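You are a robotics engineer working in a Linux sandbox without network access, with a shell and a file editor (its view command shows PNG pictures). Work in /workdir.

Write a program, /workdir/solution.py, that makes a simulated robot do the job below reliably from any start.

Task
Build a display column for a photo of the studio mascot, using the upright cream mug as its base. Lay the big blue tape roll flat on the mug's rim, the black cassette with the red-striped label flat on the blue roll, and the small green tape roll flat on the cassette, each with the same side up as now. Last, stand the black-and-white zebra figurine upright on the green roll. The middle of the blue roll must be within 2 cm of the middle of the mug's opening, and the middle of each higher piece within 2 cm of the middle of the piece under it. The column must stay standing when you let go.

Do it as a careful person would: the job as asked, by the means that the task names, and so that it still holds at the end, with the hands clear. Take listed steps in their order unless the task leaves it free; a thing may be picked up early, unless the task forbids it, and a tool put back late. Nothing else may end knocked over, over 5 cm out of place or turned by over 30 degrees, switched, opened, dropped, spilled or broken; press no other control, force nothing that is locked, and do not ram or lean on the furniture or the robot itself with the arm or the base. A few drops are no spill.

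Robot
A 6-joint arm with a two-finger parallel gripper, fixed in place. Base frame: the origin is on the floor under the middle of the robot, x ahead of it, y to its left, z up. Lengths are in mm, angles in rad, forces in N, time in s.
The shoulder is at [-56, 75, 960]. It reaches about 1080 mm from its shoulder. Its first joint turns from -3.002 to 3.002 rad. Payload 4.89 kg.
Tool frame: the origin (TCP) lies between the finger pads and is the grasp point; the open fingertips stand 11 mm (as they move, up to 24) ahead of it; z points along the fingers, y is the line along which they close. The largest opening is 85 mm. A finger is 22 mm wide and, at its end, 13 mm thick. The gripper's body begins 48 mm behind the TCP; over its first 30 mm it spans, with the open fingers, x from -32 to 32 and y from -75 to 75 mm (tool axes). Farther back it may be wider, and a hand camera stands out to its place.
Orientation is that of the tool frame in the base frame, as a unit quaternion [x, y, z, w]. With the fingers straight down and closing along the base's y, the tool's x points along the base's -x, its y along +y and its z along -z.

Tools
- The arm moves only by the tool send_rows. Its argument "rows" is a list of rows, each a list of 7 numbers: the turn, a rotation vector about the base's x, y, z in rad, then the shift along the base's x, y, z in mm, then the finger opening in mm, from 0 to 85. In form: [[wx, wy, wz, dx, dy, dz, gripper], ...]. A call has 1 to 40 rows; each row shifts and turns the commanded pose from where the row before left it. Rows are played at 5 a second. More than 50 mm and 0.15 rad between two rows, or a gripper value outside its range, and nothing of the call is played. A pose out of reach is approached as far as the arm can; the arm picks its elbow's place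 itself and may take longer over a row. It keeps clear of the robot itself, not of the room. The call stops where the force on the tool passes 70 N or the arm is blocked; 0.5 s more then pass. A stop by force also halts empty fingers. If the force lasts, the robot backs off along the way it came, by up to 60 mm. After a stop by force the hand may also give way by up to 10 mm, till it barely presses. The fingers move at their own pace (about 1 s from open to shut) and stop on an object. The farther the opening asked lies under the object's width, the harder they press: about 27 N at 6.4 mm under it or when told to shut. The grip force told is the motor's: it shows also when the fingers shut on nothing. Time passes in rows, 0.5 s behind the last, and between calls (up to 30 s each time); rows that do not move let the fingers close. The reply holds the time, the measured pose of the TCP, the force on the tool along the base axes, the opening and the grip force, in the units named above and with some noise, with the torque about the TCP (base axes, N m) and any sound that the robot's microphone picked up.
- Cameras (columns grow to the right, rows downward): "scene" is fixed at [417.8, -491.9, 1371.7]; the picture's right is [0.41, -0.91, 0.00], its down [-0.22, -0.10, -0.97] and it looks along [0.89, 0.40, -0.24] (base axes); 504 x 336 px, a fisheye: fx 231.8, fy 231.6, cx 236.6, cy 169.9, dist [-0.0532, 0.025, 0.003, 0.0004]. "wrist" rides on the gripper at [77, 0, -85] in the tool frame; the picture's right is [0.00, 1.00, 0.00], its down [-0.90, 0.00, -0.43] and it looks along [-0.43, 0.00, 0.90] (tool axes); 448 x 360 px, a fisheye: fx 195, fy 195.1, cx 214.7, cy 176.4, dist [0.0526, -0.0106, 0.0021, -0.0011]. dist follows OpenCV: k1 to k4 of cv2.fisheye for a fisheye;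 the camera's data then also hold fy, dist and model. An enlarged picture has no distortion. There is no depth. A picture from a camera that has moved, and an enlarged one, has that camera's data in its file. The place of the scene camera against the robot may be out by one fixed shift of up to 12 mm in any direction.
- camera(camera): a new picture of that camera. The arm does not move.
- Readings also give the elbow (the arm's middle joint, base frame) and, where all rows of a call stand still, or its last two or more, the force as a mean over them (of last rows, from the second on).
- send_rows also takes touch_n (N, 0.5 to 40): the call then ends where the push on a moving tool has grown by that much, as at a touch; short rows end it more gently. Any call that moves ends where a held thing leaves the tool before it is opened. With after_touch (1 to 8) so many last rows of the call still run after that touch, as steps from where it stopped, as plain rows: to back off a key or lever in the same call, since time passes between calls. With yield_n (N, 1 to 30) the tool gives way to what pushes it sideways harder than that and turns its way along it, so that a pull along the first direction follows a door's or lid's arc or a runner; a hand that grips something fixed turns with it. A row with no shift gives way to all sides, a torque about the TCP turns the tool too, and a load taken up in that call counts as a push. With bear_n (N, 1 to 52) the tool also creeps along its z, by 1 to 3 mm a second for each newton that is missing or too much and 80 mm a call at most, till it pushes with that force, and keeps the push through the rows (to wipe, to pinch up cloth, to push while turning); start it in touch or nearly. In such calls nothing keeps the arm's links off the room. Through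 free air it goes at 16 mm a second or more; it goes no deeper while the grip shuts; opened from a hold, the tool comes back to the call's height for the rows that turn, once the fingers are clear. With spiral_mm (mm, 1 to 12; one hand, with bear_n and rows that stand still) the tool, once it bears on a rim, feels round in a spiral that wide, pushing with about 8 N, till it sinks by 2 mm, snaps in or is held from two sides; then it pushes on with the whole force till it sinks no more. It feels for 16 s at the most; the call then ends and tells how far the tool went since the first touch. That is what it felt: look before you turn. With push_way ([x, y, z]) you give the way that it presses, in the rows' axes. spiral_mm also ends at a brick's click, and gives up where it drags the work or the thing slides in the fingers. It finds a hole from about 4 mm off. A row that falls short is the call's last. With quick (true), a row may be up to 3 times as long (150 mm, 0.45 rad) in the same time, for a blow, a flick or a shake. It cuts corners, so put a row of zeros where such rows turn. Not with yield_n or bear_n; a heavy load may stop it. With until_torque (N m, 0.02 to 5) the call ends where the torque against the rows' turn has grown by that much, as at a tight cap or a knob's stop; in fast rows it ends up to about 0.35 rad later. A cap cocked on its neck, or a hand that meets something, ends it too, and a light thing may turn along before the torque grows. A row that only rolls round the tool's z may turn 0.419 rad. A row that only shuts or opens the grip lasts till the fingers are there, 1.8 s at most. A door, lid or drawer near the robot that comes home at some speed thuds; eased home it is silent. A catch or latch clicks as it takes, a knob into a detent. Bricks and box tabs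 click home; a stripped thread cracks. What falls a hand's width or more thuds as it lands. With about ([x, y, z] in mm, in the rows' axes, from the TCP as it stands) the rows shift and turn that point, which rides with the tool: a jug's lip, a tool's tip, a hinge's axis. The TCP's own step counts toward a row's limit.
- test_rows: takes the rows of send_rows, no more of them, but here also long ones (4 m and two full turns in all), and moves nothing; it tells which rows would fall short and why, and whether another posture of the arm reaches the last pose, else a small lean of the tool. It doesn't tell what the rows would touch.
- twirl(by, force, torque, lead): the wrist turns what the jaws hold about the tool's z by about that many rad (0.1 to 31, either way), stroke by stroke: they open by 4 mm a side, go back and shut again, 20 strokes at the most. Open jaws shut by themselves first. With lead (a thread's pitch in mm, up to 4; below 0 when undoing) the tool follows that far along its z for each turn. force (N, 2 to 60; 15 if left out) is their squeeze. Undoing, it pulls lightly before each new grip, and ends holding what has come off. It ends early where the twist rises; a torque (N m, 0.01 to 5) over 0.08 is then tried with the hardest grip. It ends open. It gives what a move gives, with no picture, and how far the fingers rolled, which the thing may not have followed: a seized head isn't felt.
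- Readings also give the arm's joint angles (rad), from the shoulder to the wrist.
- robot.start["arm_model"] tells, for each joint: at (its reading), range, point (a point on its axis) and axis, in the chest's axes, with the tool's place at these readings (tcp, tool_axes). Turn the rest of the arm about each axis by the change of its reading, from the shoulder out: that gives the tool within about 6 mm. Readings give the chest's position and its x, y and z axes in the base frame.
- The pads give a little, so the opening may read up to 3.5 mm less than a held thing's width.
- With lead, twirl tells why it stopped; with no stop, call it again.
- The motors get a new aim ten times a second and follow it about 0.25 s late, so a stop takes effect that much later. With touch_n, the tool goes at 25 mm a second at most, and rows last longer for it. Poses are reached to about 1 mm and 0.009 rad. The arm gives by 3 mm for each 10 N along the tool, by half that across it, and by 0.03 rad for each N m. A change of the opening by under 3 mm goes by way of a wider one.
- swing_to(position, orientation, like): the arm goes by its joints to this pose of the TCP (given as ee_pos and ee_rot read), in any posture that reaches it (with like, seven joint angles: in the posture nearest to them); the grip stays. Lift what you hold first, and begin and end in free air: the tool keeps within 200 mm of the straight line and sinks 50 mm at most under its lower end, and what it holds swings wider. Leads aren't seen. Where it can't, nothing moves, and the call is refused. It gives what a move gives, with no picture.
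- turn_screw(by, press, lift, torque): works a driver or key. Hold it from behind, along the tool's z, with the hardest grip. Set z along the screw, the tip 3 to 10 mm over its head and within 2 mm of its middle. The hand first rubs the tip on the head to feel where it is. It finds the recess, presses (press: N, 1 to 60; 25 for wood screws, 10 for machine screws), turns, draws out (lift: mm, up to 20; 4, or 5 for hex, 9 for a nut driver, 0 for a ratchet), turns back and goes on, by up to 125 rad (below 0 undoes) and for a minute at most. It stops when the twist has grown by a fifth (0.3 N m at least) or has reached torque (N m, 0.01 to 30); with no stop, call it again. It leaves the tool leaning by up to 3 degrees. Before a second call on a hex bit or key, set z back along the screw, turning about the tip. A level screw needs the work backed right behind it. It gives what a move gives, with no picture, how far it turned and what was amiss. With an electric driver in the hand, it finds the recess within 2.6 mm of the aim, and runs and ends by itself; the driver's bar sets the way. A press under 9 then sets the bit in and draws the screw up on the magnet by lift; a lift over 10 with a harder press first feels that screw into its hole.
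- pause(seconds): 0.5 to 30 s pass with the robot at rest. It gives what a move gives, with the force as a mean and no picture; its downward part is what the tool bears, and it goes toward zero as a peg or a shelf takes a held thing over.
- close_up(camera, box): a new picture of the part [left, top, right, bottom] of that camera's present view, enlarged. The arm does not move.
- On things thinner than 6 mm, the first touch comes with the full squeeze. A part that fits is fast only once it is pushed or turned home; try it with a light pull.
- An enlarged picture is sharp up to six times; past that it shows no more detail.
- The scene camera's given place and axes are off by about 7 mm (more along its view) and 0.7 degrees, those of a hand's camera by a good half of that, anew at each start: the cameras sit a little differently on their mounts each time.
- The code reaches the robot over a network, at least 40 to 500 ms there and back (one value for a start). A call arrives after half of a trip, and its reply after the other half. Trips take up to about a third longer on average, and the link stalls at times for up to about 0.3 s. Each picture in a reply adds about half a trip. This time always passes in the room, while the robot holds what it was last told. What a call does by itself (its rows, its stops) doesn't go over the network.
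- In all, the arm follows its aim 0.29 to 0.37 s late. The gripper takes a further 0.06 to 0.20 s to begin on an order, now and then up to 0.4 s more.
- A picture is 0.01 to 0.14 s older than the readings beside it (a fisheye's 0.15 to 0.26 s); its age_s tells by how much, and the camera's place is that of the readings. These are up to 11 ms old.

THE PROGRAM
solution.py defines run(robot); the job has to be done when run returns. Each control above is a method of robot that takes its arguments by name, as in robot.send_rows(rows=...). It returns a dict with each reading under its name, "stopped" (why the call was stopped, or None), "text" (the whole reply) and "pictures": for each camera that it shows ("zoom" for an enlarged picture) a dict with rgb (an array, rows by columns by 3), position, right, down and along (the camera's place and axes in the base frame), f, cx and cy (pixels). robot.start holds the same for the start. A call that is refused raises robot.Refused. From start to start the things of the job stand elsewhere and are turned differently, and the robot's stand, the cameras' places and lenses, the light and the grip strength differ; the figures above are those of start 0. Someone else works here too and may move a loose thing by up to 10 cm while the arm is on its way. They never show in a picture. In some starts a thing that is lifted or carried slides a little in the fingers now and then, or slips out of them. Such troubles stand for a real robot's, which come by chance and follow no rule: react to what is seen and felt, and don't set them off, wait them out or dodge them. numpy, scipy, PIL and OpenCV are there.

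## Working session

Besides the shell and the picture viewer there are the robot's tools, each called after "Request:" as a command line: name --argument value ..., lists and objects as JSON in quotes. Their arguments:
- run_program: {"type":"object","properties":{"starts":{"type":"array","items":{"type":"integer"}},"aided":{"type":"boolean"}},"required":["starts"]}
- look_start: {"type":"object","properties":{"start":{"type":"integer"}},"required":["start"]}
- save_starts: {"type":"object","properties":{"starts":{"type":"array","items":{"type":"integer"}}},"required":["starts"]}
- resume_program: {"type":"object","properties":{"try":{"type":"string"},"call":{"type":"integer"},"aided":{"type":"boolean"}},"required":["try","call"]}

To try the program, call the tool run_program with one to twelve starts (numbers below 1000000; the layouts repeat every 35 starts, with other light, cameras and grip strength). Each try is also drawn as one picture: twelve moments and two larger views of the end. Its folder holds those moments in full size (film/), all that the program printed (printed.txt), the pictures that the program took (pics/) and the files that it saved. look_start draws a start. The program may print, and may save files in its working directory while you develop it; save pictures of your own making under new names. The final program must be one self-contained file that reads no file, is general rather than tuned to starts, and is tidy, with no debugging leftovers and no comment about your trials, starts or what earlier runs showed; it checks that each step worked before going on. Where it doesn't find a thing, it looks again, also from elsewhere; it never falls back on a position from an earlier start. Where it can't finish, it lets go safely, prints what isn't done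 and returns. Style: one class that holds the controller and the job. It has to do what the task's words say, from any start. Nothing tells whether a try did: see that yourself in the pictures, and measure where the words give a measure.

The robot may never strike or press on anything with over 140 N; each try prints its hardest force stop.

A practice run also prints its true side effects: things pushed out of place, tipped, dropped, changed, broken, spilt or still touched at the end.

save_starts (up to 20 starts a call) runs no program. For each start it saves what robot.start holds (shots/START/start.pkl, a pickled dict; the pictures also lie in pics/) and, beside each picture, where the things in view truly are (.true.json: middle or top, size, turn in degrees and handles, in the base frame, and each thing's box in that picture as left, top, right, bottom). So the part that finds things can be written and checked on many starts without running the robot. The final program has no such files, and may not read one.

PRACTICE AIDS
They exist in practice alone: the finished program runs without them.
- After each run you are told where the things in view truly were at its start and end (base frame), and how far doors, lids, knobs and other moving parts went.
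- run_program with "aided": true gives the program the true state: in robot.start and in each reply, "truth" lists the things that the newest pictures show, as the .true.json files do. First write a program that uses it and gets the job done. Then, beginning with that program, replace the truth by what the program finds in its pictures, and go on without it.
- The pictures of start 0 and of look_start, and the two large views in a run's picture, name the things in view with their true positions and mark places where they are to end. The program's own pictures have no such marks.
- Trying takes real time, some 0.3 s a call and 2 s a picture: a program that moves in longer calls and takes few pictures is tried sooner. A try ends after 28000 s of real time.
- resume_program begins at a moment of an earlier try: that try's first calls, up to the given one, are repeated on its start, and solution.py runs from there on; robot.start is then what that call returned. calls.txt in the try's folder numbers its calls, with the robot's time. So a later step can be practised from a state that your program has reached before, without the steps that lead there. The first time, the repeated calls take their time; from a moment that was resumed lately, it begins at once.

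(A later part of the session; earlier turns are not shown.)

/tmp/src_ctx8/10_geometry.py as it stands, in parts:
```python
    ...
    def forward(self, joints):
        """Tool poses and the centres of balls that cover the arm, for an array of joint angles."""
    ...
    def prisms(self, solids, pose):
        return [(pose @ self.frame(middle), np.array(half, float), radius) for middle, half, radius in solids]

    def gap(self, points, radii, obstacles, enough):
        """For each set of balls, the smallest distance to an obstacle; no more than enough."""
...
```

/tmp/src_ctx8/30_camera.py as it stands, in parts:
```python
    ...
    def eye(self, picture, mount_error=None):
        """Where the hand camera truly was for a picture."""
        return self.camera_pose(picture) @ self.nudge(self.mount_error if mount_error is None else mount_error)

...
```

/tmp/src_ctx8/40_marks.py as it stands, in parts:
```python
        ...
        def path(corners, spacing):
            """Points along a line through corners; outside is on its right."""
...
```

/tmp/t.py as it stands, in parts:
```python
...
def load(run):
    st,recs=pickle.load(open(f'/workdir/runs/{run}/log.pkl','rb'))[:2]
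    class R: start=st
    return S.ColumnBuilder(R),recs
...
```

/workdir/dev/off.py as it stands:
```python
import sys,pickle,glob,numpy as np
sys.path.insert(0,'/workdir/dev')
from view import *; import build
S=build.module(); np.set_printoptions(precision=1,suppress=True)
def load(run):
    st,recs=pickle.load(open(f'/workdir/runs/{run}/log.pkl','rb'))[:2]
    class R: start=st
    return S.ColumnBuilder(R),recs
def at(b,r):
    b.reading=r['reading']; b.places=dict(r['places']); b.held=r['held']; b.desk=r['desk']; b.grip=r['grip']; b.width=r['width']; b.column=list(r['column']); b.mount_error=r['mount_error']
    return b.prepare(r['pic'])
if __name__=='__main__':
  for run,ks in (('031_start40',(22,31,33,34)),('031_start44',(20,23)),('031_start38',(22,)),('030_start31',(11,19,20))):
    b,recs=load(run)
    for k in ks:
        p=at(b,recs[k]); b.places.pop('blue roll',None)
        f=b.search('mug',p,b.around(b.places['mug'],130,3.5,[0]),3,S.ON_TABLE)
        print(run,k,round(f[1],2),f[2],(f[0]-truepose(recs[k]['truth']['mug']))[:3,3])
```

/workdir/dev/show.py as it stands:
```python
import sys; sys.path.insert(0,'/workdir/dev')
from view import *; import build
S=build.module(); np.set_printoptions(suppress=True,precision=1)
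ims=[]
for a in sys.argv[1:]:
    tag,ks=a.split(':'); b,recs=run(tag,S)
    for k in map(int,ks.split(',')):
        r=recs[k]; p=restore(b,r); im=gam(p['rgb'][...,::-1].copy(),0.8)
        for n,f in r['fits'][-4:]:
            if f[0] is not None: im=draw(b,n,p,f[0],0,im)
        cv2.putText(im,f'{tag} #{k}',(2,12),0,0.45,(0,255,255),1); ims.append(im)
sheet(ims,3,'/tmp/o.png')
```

```bash
cd /workdir/dev; python3 show.py 033_start56:53,54,55,57,59,60; cat > /tmp/n.py <<'E'
import pickle,sys,numpy as np
from scipy.spatial.transform import Rotation as Rot
sys.path.insert(0,'/workdir/dev'); from view import truedesk
np.set_printoptions(suppress=True,precision=1,linewidth=200)
run=sys.argv[1]; a,b=map(int,sys.argv[2:4]); N=pickle.load(open(f'/workdir/runs/{run}/notes.pkl','rb')); prev=None
for n,kw,x in N:
    if a<=n<=b:
        r=np.array(kw['rows']); print(n,'t',x['clock'],'rows',len(r),'sum',r[:,3:6].sum(0),'grip',r[-1,6].round(1),{k:v for k,v in kw.items() if k!='rows'},'->',x['ee_pos'],'z',Rot.from_quat(x['ee_rot']).as_matrix()[:,2].round(2).tolist(),'op',x['opening'],'F',x['wrist_force'],x['ft_torque'])
        if len(sys.argv)>4: print((np.array(prev['ee_pos'])+r[:,3:6].cumsum(0)).round().astype(int).tolist())
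    prev=x
E
python3 /tmp/n.py 033_start56 150 169; python3 /tmp/n.py 033_start56 169 170 1
```

```text
150 t 356.6 rows 4 sum [ 0.8 -3.6  0.1] grip 68.0 {} -> [716.9, -864.0, 1031.9] z [0.66, -0.69, -0.31] op 68.4 F [0.2, -0.7, -1.1] [0.01, -0.01, 0.03]
151 t 358.1 rows 3 sum [ 1.2 -0.2 -0. ] grip 68.0 {} -> [718.5, -864.2, 1032.0] z [0.66, -0.68, -0.31] op 68.4 F [0.3, -0.4, 0.5] [0.02, 0.0, 0.01]
152 t 359.8 rows 3 sum [0. 0. 0.] grip 51.0 {} -> [718.5, -864.2, 1032.0] z [0.66, -0.68, -0.31] op 51.2 F [-0.2, -0.1, 0.2] [0.0, 0.02, -0.02]
153 t 361.7 rows 3 sum [0. 0. 0.] grip 0.0 {} -> [718.4, -864.2, 1032.1] z [0.66, -0.68, -0.31] op 44.0 F [0.4, -0.1, 0.8] [0.0, 0.0, 0.02]
154 t 364.8 rows 10 sum [-12.2  21.1  50.4] grip 0.0 {} -> [706.0, -842.3, 1082.9] z [0.66, -0.68, -0.31] op 43.6 F [-0.3, -0.2, -0.1] [0.0, 0.0, -0.01]
157 t 378.9 rows 40 sum [-196.9  469.   -67.4] grip 0.0 {} -> [507.2, -374.4, 1015.2] z [0.69, 0.72, -0.1] op 42.0 F [-0.2, -0.3, -0.9] [-0.05, -0.01, 0.01]
158 t 382.7 rows 11 sum [ -5.1  56.4 -10.9] grip 0.0 {} -> [502.9, -316.5, 1005.1] z [0.79, 0.6, 0.11] op 39.5 F [0.0, 0.1, -0.4] [0.0, 0.01, 0.02]
162 t 386.0 rows 6 sum [ 1.6 -1.6 -3.6] grip 0.0 {} -> [506.3, -318.2, 1001.0] z [0.78, 0.62, 0.09] op 39.5 F [-0.1, -0.9, -1.3] [0.0, 0.0, 0.02]
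163 t 388.7 rows 9 sum [ 10.2   0.1 -23.5] grip 0.0 {'touch_n': 3} -> [515.9, -319.3, 977.4] z [0.77, 0.63, 0.09] op 39.5 F [0.2, -0.1, -0.2] [0.02, -0.01, 0.02]
164 t 390.2 rows 3 sum [0.6 1.2 0.1] grip 0.0 {'touch_n': 3} -> [516.1, -318.1, 977.3] z [0.78, 0.63, 0.09] op 39.5 F [0.2, 0.2, -0.4] [0.03, 0.02, 0.0]
165 t 392.3 rows 22 sum [  0.   0. -13.] grip 0.0 {'touch_n': 2.5} -> [516.7, -318.7, 975.3] z [0.78, 0.62, 0.08] op 39.5 F [0.3, -0.2, 0.6] [-0.01, 0.0, -0.04]
167 t 394.6 rows 3 sum [0. 0. 0.] grip 49.0 {} -> [516.7, -318.7, 975.3] z [0.78, 0.63, 0.09] op 49.2 F [0.1, -0.3, -1.0] [0.0, 0.0, -0.01]
168 t 396.3 rows 3 sum [0. 0. 0.] grip 58.0 {} -> [516.7, -318.7, 975.2] z [0.77, 0.63, 0.08] op 57.9 F [0.2, 0.4, -0.1] [-0.03, 0.01, 0.02]
169 t 399.6 rows 12 sum [-46.5 -37.6  -1.3] grip 58.0 {} -> [470.6, -355.3, 973.4] z [0.78, 0.63, 0.09] op 57.9 F [0.4, -0.1, -0.2] [-0.04, -0.02, 0.02]
169 t 399.6 rows 12 sum [-46.5 -37.6  -1.3] grip 58.0 {} -> [470.6, -355.3, 973.4] z [0.78, 0.63, 0.09] op 57.9 F [0.4, -0.1, -0.2] [-0.04, -0.02, 0.02]
[[512, -322, 975], [507, -326, 975], [503, -330, 975], [498, -334, 975], [493, -337, 975], [489, -341, 974], [484, -345, 974], [480, -349, 974], [475, -353, 974], [470, -356, 974], [470, -356, 974], [470, -356, 974]]
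170 t 410.1 rows 33 sum [ 68.3  75.3 152.1] grip 58.0 {} -> [539.7, -281.4, 1128.0] z [-0.41, -0.7, -0.58] op 57.9 F [-0.4, -0.2, 0.6] [0.0, 0.03, 0.0]
[[460, -341, 997], [448, -327, 1020], [435, -314, 1041], [419, -302, 1060], [413, -286, 1060], [405, -272, 1059], [397, -260, 1058], [389, -250, 1056], [380, -242, 1054], [371, -236, 1052], [362, -233, 1050], [354, -231, 1048], [346, -231, 1047], [340, -233, 1047], [333, -237, 1048], [328, -242, 1050], [331, -249, 1053], [335, -256, 1058], [341, -264, 1065], [348, -272, 1073], [355, -280, 1082], [364, -287, 1094], [374, -293, 1107], [395, -299, 1104], [417, -303, 1104], [441, -304, 1105], [465, -303, 1108], [490, -298, 1112], [515, -291, 1118], [539, -280, 1126], [539, -280, 1126], [539, -280, 1126], [539, -280, 1126]]
```

View /tmp/o.png

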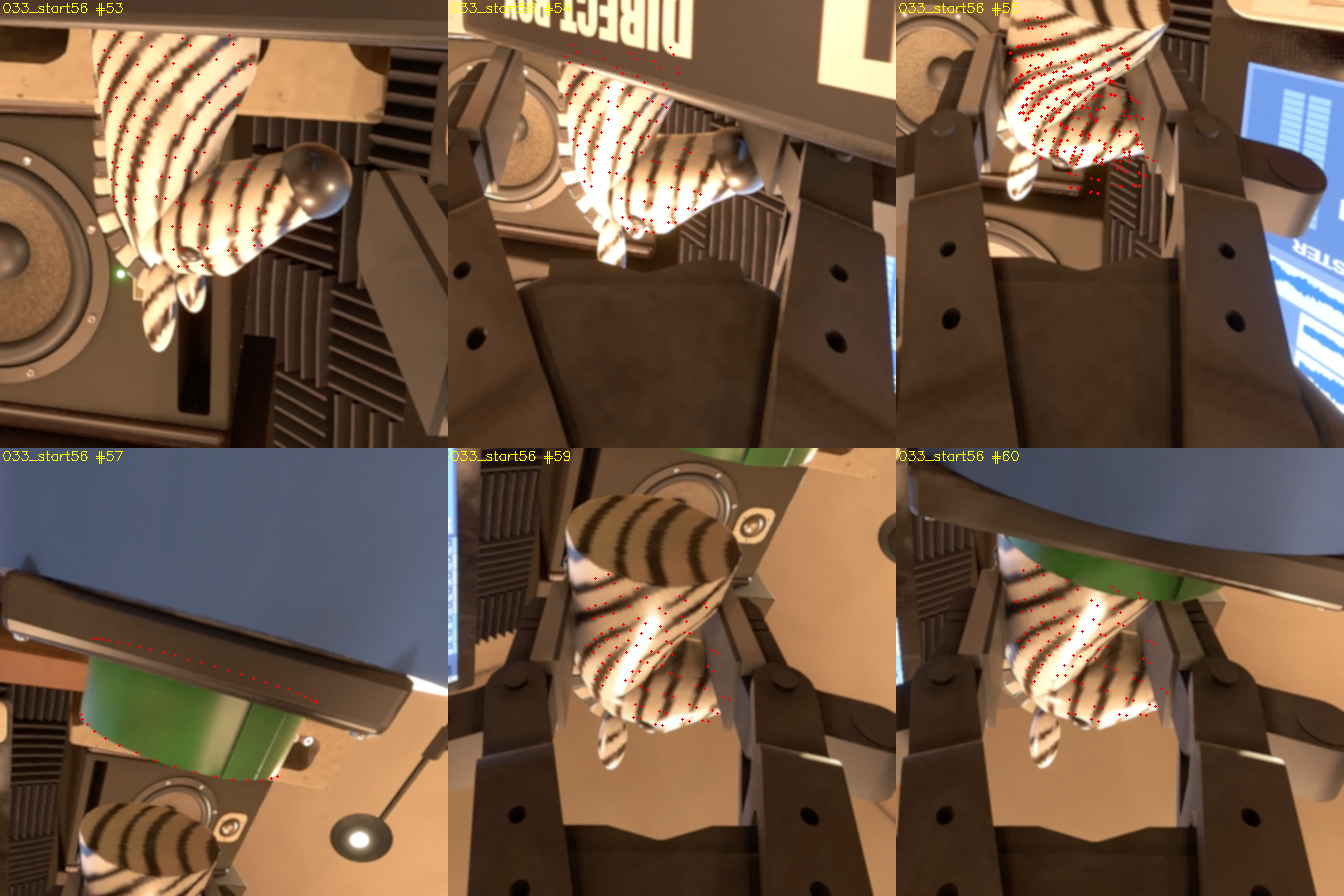

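```bash
cd /workdir/dev; cat > zs.py <<'E'
import sys,glob,pickle,numpy as np
sys.path.insert(0,'/workdir/dev')
from view import *
np.set_printoptions(suppress=True,precision=0,linewidth=200)
def tool(r):
    P=np.eye(4); P[:3,:3]=Rot.from_quat(r['ee_rot']).as_matrix(); P[:3,3]=r['ee_pos']; return P
for tag in sys.argv[1:]:
  for d in sorted(glob.glob(f'/workdir/runs/{tag}*')):
    try: recs=pickle.load(open(d+'/log.pkl','rb'))[1]
    except: continue
    seq=[]; 
    for k,r in enumerate(recs+[{'held':None}]):
        if r['held'] and r['held'][0]=='zebra': seq.append((k,r))
        elif seq:
            def desc(off):
                g=np.linalg.inv(off); z=g[:3,2]; return np.array([np.degrees(np.arccos(-z[2])),np.degrees(np.arctan2(-g[0,1],g[1,1])),*g[:3,3]])
            f=[f for n,f in seq[-1][1]['fits'] if n=='zebra']; last=np.linalg.inv(tool(seq[-1][1]['reading']))@f[-1][0] if f else seq[-1][1]['held'][1]
            print(d.split('/')[-1],'L%d'%(int(d.split('start')[1])%35),'#%d'%seq[0][0],desc(seq[0][1]['held'][1]),'->',desc(last),'tilt0',seq[0][1]['truth']['zebra']['tilt'],'op',seq[0][1]['width'],seq[0][1]['reading']['opening'],seq[-1][1]['reading']['opening'], 'SLIP' if 'slipped' in open(d+'/printed.txt').read() else '')
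            seq=[]
E
python3 zs.py 023 024 028 029 030 032 033
```

```text
023_start30 L30 #52 [ 65. -65.  -5.   9.  21.] -> [ 66. -64.  -4.   8.  22.] tilt0 0 op 44.0 44.0 44.0 SLIP
023_start32 L32 #44 [ 0. -0. -1. -0. 62.] -> [ 1. -0. -0. -0. 62.] tilt0 0 op 34.2 34.2 34.2 
024_start16 L16 #44 [ 0. -0. -1.  0. 63.] -> [ 1. -0. -0. -0. 63.] tilt0 0 op 34.5 34.5 34.5 
024_start17 L17 #56 [ 65. -70.  -3.   8.  21.] -> [ 65. -70.  -2.   4.  22.] tilt0 0 op 43.2 43.2 43.2 
024_start24 L24 #44 [17. -0. -3. -0. 62.] -> [20. -1. -8.  1. 66.] tilt0 0 op 34.6 34.6 34.6 
028_start7 L7 #48 [ 65. -65.  -4.   8.  21.] -> [ 67. -65.  -3.   5.  23.] tilt0 0 op 43.4 43.4 43.4 
029_start10 L10 #50 [ 0.  0.  0. -0. 62.] -> [ 1. -7.  1. -0. 69.] tilt0 0 op 34.3 34.3 32.5 SLIP
029_start14 L14 #43 [ 0.  0.  0.  0. 63.] -> [ 1.  0.  1.  1. 63.] tilt0 0 op 33.9 33.9 33.9 
029_start18 L18 #45 [ 65. -65.  -4.   8.  20.] -> [ 68. -65.  -4.   6.  22.] tilt0 0 op 44.2 44.2 44.2 
029_start20 L20 #46 [ 0. -0.  0.  0. 62.] -> [ 0. -0.  1. -0. 62.] tilt0 0 op 34.7 34.7 34.7 
029_start3 L3 #46 [ 0. -0.  0. -0. 62.] -> [ 1. -0.  1. -0. 62.] tilt0 0 op 34.2 34.2 34.2 
030_start15 L15 #52 [ 64. -65.  -4.   8.  21.] -> [ 65. -65.  -3.   6.  22.] tilt0 0 op 44.1 44.1 44.1 
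030_start21 L21 #48 [  71. -115.    7.   15.   19.] -> [  71. -112.    6.   17.   19.] tilt0 0 op 44.0 44.0 44.0 
030_start25 L25 #48 [ 65. -75.  -3.   9.  21.] -> [ 66. -75.  -2.   7.  27.] tilt0 0 op 43.7 43.7 42.0 
030_start26 L26 #43 [ 0. -0. -0. -0. 62.] -> [ 1. -1.  0.  1. 62.] tilt0 0 op 34.4 34.4 34.4 
030_start28 L28 #46 [ 0.  0.  0. -0. 62.] -> [ 1.  0.  1.  0. 62.] tilt0 0 op 34.2 34.2 34.2 
030_start31 L31 #48 [   9. -180.    2.   -0.   63.] -> [ 10. 179.   4.   0.  65.] tilt0 0 op 34.1 34.1 34.1 
030_start33 L33 #49 [ 65. -65.  -5.   7.  20.] -> [ 66. -65.  -2.   5.  22.] tilt0 0 op 43.9 43.9 43.9 
032_start38 L3 #102 [ 0.  0. -0.  0. 63.] -> [ 1.  1.  1. -0. 63.] tilt0 0 op 34.5 34.5 34.5 SLIP
032_start39 L4 #83 [ 65. -65.  -4.   8.  21.] -> [ 65. -65.  -3.   6.  22.] tilt0 0 op 43.3 43.3 43.3 SLIP
032_start40 L5 #71 [ 0. -0.  0.  0. 62.] -> [ 1.  0.  1. -0. 62.] tilt0 0 op 34.6 34.6 34.6 SLIP
032_start45 L10 #68 [ 0.  0.  0.  0. 62.] -> [ 1.  0.  1. -1. 62.] tilt0 0 op 34.4 34.4 34.4 SLIP
032_start46 L11 #120 [ 0.  0.  1.  0. 63.] -> [ 1.  3.  2.  1. 70.] tilt0 0 op 34.6 34.6 32.2 SLIP
033_start47 L12 #71 [ 65. -17.  -9.   4.  20.] -> [ 64. -17.  -9.   2.  21.] tilt0 0 op 43.4 43.4 43.4 
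033_start50 L15 #57 [ 65. -65.  -4.   8.  21.] -> [ 67. -65.  -4.   6.  22.] tilt0 0 op 44.0 44.0 44.0 
033_start51 L16 #46 [  9. 180.   2.  -0.  62.] -> [   9. -180.    4.   -1.   65.] tilt0 0 op 34.3 34.3 34.3 
033_start52 L17 #53 [ 65. -75.  -2.   9.  21.] -> [ 65. -75.  -2.   6.  22.] tilt0 0 op 43.8 43.8 43.8 SLIP
033_start53 L18 #48 [ 65. -65.  -4.   9.  21.] -> [ 66. -65.  -4.   7.  22.] tilt0 0 op 44.1 44.1 44.1 
033_start54 L19 #54 [  65. -105.    3.   12.   21.] -> [  69. -100.    3.   14.   20.] tilt0 0 op 44.2 44.2 44.2 
033_start55 L20 #53 [ 0.  0. -0. -0. 63.] -> [ 1.  0.  0.  0. 63.] tilt0 0 op 34.3 34.3 34.3 
033_start56 L21 #55 [  72. -115.    7.   15.   19.] -> [  96. -111.    6.   19.   25.] tilt0 27 op 44.0 43.6 39.5 
033_start58 L23 #64 [ 65. -50.  -6.   6.  21.] -> [ 66. -50.  -4.   3.  22.] tilt0 0 op 43.2 43.2 43.2 
```

```bash
cd /workdir/dev; python3 drops.py 033 029 2>&1 | cut -c1-170; for d in ../runs/0[12]* ../runs/03[03]*; do [ -f $d/trace.txt ] && grep -h "left the tool" $d/trace.txt | sed -E "s/.*measured one \[[-0-9.]+, [-0-9.]+, ([0-9.]+)\] ([0-9.]+).*/\1/" | tr '\n' ' '; done; echo; python3 /tmp/n.py 033_start49 66 70 1 | cut -c1-250
```

```text
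033_start49 #31 real cassette tcp [  46. -183.  967.] -> [-149. -180.   32.] tilt 90 mug [ 117. -545.] 132s survey rummage examine examine examine
029_start10 #27 real cassette tcp [  76. -315.  919.] -> [  73. -301.  804.] tilt 0 mug [  97. -502.] 32s pick
871.7 861.7 998.0 900.5 869.8 870.3 852.1 869.9 864.0 978.0 861.4 985.2 972.2 1040.7 974.6 971.6 1050.1 1021.2 919.4 967.3 851.9 875.7 
66 t 155.5 rows 3 sum [0. 0. 0.] grip 0.0 {} -> [823.6, 120.9, 820.4] z [-0.0, 0.01, -1.0] op 64.2 F [0.1, 0.6, -0.6] [0.01, -0.03, -0.01]
[[824, 121, 820], [824, 121, 820], [824, 121, 820]]
67 t 158.6 rows 10 sum [ 0.  0. 56.] grip 0.0 {} -> [824.0, 120.6, 875.5] z [-0.0, 0.01, -1.0] op 64.2 F [0.0, 0.2, -0.9] [0.03, -0.01, -0.03]
[[824, 121, 823], [824, 121, 827], [824, 121, 832], [824, 121, 839], [824, 121, 847], [824, 121, 856], [824, 121, 866], [824, 121, 876], [824, 121, 876], [824, 121, 876]]
70 t 161.8 rows 6 sum [ 0.   0.  91.1] grip 0.0 {} -> [823.2, 120.6, 967.3] z [-0.0, 0.01, -1.0] op 25.1 F [-0.6, 0.0, -0.6] [-0.01, 0.0, -0.03]
[[825, 120, 905], [826, 120, 936], [824, 121, 967], [824, 121, 967], [824, 121, 967], [824, 121, 967]]
```

View /workdir/runs/033_start49/film.png

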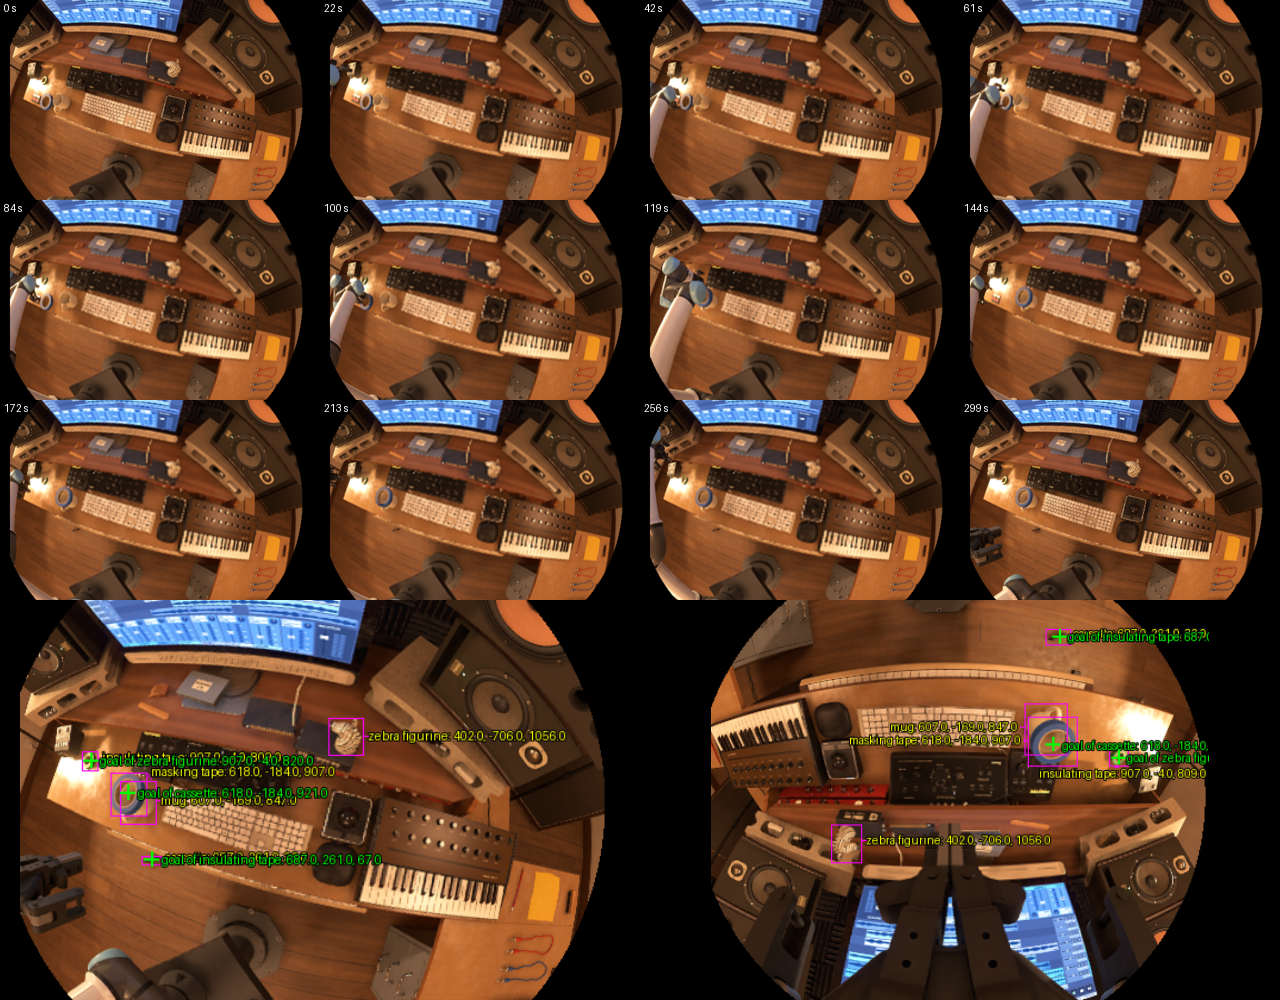

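```bash
cd /workdir/dev; for r in 033_start47 033_start58; do awk '/stack zebra/{f=1} f' ../runs/$r/trace.txt | cut -c1-120 | head -42; done
```

```text
144 385 stack zebra
144 385 survey
146 391   #55 zebra 0.95 128 err [1.6, 2.1, 0.0] tilt 0.0/0
146 391 locate zebra
148 395   #56 zebra 0.96 119 err [0.3, 0.5, 0.0] tilt 0.0/0
148 395 pick zebra
151 407   #57 zebra 0.78 56 err [4.9, -1.0, 0.0] tilt 0.0/0
154 413   #58 zebra 0.83 58 err [4.1, -1.0, 0.0] tilt 0.0/0
155 416 !! send_rows None [-270.2, -792.7, 1052.7] 68.4 [0.2, 0.2, -0.3] ["out of reach, approached as far as the arm ca
156 417 !! send_rows None [-270.4, -792.7, 1052.7] 68.4 [-0.2, -0.3, -1.0] ["out of reach, approached as far as the arm 
156 417 locate zebra
157 418 !! send_rows None [-270.4, -792.6, 1053.6] 68.4 [0.3, 0.2, 0.0] ["out of reach, approached as far as the arm can
158 421 !! send_rows None [-270.4, -792.6, 1053.6] 68.4 [-0.1, 0.2, -0.3] ["out of reach, approached as far as the arm c
160 428   #59 zebra 0.97 112 err [0.5, 0.4, 0.0] tilt 0.0/0
160 428 check_column
160 428 locate green roll
162 435   #60 green roll 1.0 64 err [0.2, -0.2, 0.0] tilt 0.0/0
162 435 stack zebra
162 435 locate zebra
164 441   #61 zebra 0.97 120 err [0.3, 0.5, 0.0] tilt 0.0/0
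164 441 pick zebra
167 459   #62 zebra 0.81 58 err [3.5, 0.2, 0.0] tilt 0.0/0
170 464   #63 zebra 0.78 56 err [4.3, -0.4, 0.0] tilt 0.0/0
173 471   #64 zebra 0.94 44 err [2.4, -1.2, 0.0] tilt 0.0/0
174 476 locate zebra
176 479   #65 zebra 0.91 89 err [-0.2, 0.4, 0.0] tilt 0.0/0
176 479 check_column
176 479 locate green roll
178 488   #66 green roll 0.98 63 err [0.3, -0.1, 0.0] tilt 0.0/0
178 488 stack zebra
178 488 locate zebra
180 496   #67 zebra 0.97 117 err [0.2, 0.7, 0.0] tilt 0.0/0
180 496 pick zebra
183 508   #68 zebra 0.81 58 err [4.4, -1.0, 0.0] tilt 0.0/0
186 514   #69 zebra 0.82 59 err [4.3, -0.8, 0.0] tilt 0.0/0
189 520   #70 zebra 0.96 47 err [2.5, -1.4, 0.0] tilt 0.0/0
197 540   #71 zebra 0.85 34 err [2.5, -1.7, 0.5] tilt 1.4/0
197 540  held 43.4 tilt 64.7 [-2.3, 1.0, 0.6, 1.5, 0.4, -1.7]
197 540 put
198 540   #72 zebra 0.85 34 err [2.4, -1.6, 0.4] tilt 1.4/0
198 540 hover
199 549 column_stayed
151 347 stack zebra
151 347 survey
153 352   #55 zebra 0.82 96 err [0.3, 1.6, 0.0] tilt 0.0/0
153 352 locate zebra
155 355   #56 zebra 0.95 105 err [1.2, 0.8, 0.0] tilt 0.0/0
155 355 pick zebra
158 367   #57 zebra 0.85 94 err [-1.9, -1.0, 0.0] tilt 0.0/0
161 372   #58 zebra 0.92 73 err [4.6, 2.1, 0.0] tilt 0.0/0
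162 376 locate zebra
164 380   #59 zebra 1.0 125 err [1.4, 0.3, 0.0] tilt 0.0/0
164 380 check_column
164 380 locate green roll
166 388   #60 green roll 0.98 63 err [-0.5, -0.3, 0.0] tilt 0.0/0
166 388 stack zebra
166 388 locate zebra
168 395   #61 zebra 0.97 127 err [0.7, 0.5, 0.0] tilt 0.0/0
168 395 pick zebra
171 405   #62 zebra 0.86 93 err [-1.4, -0.6, 0.0] tilt 0.0/0
174 410   #63 zebra 0.9 72 err [4.2, 2.4, 0.0] tilt 0.0/0
182 423   #64 zebra 0.96 45 err [1.5, 1.7, -0.4] tilt 0.5/0
182 423  held 43.2 tilt 65.2 [-1.0, 0.6, 1.3, 2.5, 0.5, -1.0]
182 423 put
183 423   #65 zebra 0.96 45 err [0.4, 1.1, -0.8] tilt 0.9/0
183 423 hover
184 431 column_stayed
185 431   #66 green roll 0.95 38 err [3.1, 2.4, 0.0] tilt 0.0/0
186 431   #67 zebra 0.91 43 err [0.4, 1.6, -1.5] tilt 0.6/1
186 431 lower
191 442   touch [687.7, 250.1, 969.1] [1.2, -0.2, 1.0] [-0.03, 0.04, 0.04]
192 442   #68 zebra 0.96 45 err [0.2, 1.1, -0.9] tilt 0.2/1
194 445  ok [0.2, 0.1, -0.1] 58.0
195 448 locate zebra
197 452   #69 zebra 0.9 105 err [-0.2, 1.0, 0.0] tilt 0.0/0
197 452 check_column
197 452 locate zebra
199 454   #70 zebra 0.91 103 err [0.0, 1.0, 0.0] tilt 0.0/0
199 454 stand_clear
200 459 end cpu 113
```

```bash
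cd /workdir/dev; python3 - <<'E'
import pickle,numpy as np
np.set_printoptions(suppress=True,precision=2,linewidth=200)
N=pickle.load(open('/workdir/runs/033_start47/notes.pkl','rb'))
for n,kw,x in N:
    if n in(153,155,156,157,158,171,172,174,190,191,192,193,194,195,196): print(n,len(kw['rows']),np.array(kw['rows'])[:,3:6].sum(0),x['ee_pos'],x['joint angles'],[l for l in x['text'].split('\n') if 'reach' in l or 'short' in l])
st=pickle.load(open('/workdir/runs/033_start47/log.pkl','rb'))[0]
print(st['arm_model']['range'])
E
awk '/stack zebra/{f=1} f' ../runs/033_start47/trace.txt | cut -c1-120 | tail -16; grep -l "out of reach" ../runs/0[23]*/trace.txt | tr '\n' ' '
```

```text
153 3 [0. 0. 0.] [-275.2, -788.8, 1061.5] [-2.393, 0.897, 0.0, 0.744, 1.307, 0.468, -1.943] []
155 6 [ 13.76  -9.13 -22.76] [-270.2, -792.7, 1052.7] [-2.386, 0.888, 0.0, 0.792, 1.386, 0.461, -1.901] ["out of reach, approached as far as the arm can: row 2 (row 2: the arm would meet the robot's body; short by 3.0 mm and 0.0 rad)"]
156 10 [-5.   3.9  8.8] [-270.4, -792.7, 1052.7] [-2.386, 0.888, 0.0, 0.794, 1.388, 0.461, -1.899] ["out of reach, approached as far as the arm can: row 1 (row 1: the arm would meet the robot's body; short by 6.0 mm and 0.0 rad)"]
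157 8 [ 34.92 -23.58 137.66] [-270.4, -792.6, 1053.6] [-2.386, 0.887, 0.0, 0.792, 1.386, 0.461, -1.899] ["out of reach, approached as far as the arm can: row 1 (row 1: the arm would meet the robot's body; short by 27.0 mm and 0.035 rad)"]
158 27 [ 76.55 -30.84 136.76] [-270.4, -792.6, 1053.6] [-2.386, 0.888, 0.0, 0.792, 1.386, 0.461, -1.899] ["out of reach, approached as far as the arm can: row 1 (row 1: the arm would meet the robot's body; short by 4.0 mm and 0.105 rad)"]
171 6 [ 14.81 -10.86 -22.26] [-264.4, -802.3, 1039.2] [-2.368, 0.981, 0.0, 0.625, 1.201, 0.485, -2.03] []
172 12 [ 31.55 -20.42  -4.94] [-233.0, -822.1, 1033.2] [-2.325, 0.979, 0.0, 0.658, 1.281, 0.469, -1.963] []
174 14 [-46.4  31.1  27.8] [-279.1, -791.6, 1061.9] [-2.391, 0.995, 0.0, 0.534, 1.075, 0.492, -2.073] []
190 12 [ 1.01 -2.55 -0.17] [-231.0, -823.8, 1033.5] [-2.327, 0.888, 0.0, 0.885, 1.642, 0.445, -1.716] []
191 7 [ 0.21 -0.85  0.33] [-231.0, -823.8, 1033.5] [-2.327, 0.888, 0.0, 0.885, 1.642, 0.445, -1.716] []
192 7 [ 0.21 -0.85  0.33] [-231.0, -823.8, 1033.5] [-2.327, 0.888, 0.0, 0.885, 1.642, 0.445, -1.716] []
193 7 [ 0.21 -0.85  0.33] [-231.0, -823.8, 1033.5] [-2.327, 0.888, 0.0, 0.885, 1.642, 0.445, -1.716] []
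194 3 [0. 0. 0.] [-231.0, -823.8, 1033.5] [-2.327, 0.888, 0.0, 0.885, 1.642, 0.445, -1.716] []
195 3 [0. 0. 0.] [-231.1, -823.7, 1033.5] [-2.327, 0.888, 0.0, 0.885, 1.642, 0.445, -1.716] []
196 10 [-12.18 -21.09  50.43] [-243.5, -845.8, 1083.7] [-2.318, 0.955, 0.0, 0.632, 1.473, 0.445, -1.7] []
[[-2.96706, 2.96706], [-1.65806, 1.95477], [0.0, 0.0], [0.03491, 2.86234], [-1.15192, 4.76475], [-2.96706, 2.96706], [-3.05433, 3.05433]]
198 540   #72 zebra 0.85 34 err [2.4, -1.6, 0.4] tilt 1.4/0
198 540 hover
199 549 column_stayed
200 549   #73 green roll 0.62 25 err [2.8, -1.1, 0.0] tilt 0.0/0
201 549   #74 zebra 0.88 35 err [1.9, -0.4, 1.2] tilt 0.5/1
201 549 lower
205 560   touch [354.8, -610.6, 969.0] [-0.1, -1.0, 0.7] [-0.06, -0.02, 0.01]
206 560   #75 zebra 0.88 35 err [1.9, -0.2, -0.1] tilt 0.2/1
208 564  ok [-0.3, -0.3, -0.8] 57.2
209 568 locate zebra
211 572   #76 zebra 0.94 88 err [0.4, 0.4, 0.0] tilt 0.0/0
211 572 check_column
211 572 locate zebra
213 576   #77 zebra 0.93 91 err [0.4, 0.2, 0.0] tilt 0.0/0
213 576 stand_clear
214 582 end cpu 110
../runs/021_start12/trace.txt ../runs/021_start17/trace.txt ../runs/021_start19/trace.txt ../runs/021_start34/trace.txt ../runs/024_start19/trace.txt ../runs/030_start21/trace.txt ../runs/033_start47/trace.txt 
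```

```bash
cd /workdir/dev; cat > /tmp/m.py <<'E'
import sys; sys.path.insert(0,'/workdir/dev')
from off import *
np.set_printoptions(precision=2,suppress=True,linewidth=200)
b,recs=load('033_start47'); at(b,recs[58])
N=pickle.load(open('/workdir/runs/033_start47/notes.pkl','rb'))
for n,kw,x in N:
    if 150<=n<=197:
        j=np.delete(x['joint angles'],2); P,balls,r=b.forward(j[None])
        g=[b.gap(balls[:,k:k+1],r[k],b.prisms(S.MAST,np.eye(4)),200)[0] for k in range(len(r))]
        if min(g)<25: print(n,j,round(min(g),1),np.argmin(g),balls[0,np.argmin(g)],'BLOCKED' if 'reach' in x['text'] else '')
E
python3 /tmp/m.py; grep -h "out of reach" ../runs/030_start21/trace.txt ../runs/024_start19/trace.txt | cut -c1-260
```

```text
150 [-2.4   0.89  0.76  1.33  0.46 -1.92] 6.3 7 [-183.08 -223.36 1227.4 ] 
152 [-2.39  0.9   0.74  1.31  0.47 -1.94] 8.4 7 [-183.71 -226.2  1224.42] 
153 [-2.39  0.9   0.74  1.31  0.47 -1.94] 7.9 7 [-183.33 -225.84 1225.08] 
155 [-2.39  0.89  0.79  1.39  0.46 -1.9 ] 5.2 7 [-179.99 -225.9  1228.06] BLOCKED
156 [-2.39  0.89  0.79  1.39  0.46 -1.9 ] 5.2 7 [-179.99 -225.9  1228.06] BLOCKED
157 [-2.39  0.89  0.79  1.39  0.46 -1.9 ] 4.9 7 [-179.8  -225.71 1228.39] BLOCKED
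158 [-2.39  0.89  0.79  1.39  0.46 -1.9 ] 5.2 7 [-179.99 -225.9  1228.06] BLOCKED
175 [-2.31  0.91  0.36  1.22  0.62 -1.63] 9.8 7 [-165.98 -248.18 1220.41] 
181 [-2.4   0.89  0.76  1.33  0.47 -1.92] 6.5 7 [-183.53 -222.88 1227.4 ] 
182 [-2.4   0.89  0.76  1.33  0.47 -1.92] 6.5 7 [-183.53 -222.88 1227.4 ] 
187 [-2.37  0.92  0.75  1.35  0.47 -1.93] 13.7 7 [-183.4  -235.62 1216.36] 
188 [-2.33  0.92  0.79  1.48  0.46 -1.83] 12.1 7 [-172.01 -245.77 1217.37] 
190 [-2.33  0.89  0.89  1.64  0.45 -1.72] 3.6 7 [-166.24 -239.65 1228.06] 
191 [-2.33  0.89  0.89  1.64  0.45 -1.72] 3.6 7 [-166.24 -239.65 1228.06] 
192 [-2.33  0.89  0.89  1.64  0.45 -1.72] 3.6 7 [-166.24 -239.65 1228.06] 
193 [-2.33  0.89  0.89  1.64  0.45 -1.72] 3.6 7 [-166.24 -239.65 1228.06] 
194 [-2.33  0.89  0.89  1.64  0.45 -1.72] 3.6 7 [-166.24 -239.65 1228.06] 
195 [-2.33  0.89  0.89  1.64  0.45 -1.72] 3.6 7 [-166.24 -239.65 1228.06] 
196 [-2.32  0.95  0.63  1.47  0.45 -1.7 ] 20.9 7 [-175.77 -254.31 1205.38] 
139 279 !! send_rows None [719.0, -864.2, 1031.6] 67.9 [-0.2, 0.2, 0.0] ['out of reach, approached as far as the arm can: row 1 (row 1: joint 3 at its end (1 is at the shoulder); short by 4.0 mm and 0.0 rad)']
141 282 !! send_rows None [719.0, -864.2, 1031.6] 67.9 [-0.3, 0.3, 0.4] ['out of reach, approached as far as the arm can: row 1 (row 1: joint 3 at its end (1 is at the shoulder); short by 4.0 mm and 0.0 rad)']
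170 351 !! send_rows None [871.8, -719.1, 1033.7] 68.4 [-0.5, -0.3, 0.0] ['out of reach, approached as far as the arm can: row 1 (row 1: joint 3 at its end (1 is at the shoulder); short by 3.0 mm and 0.0 rad)']
```

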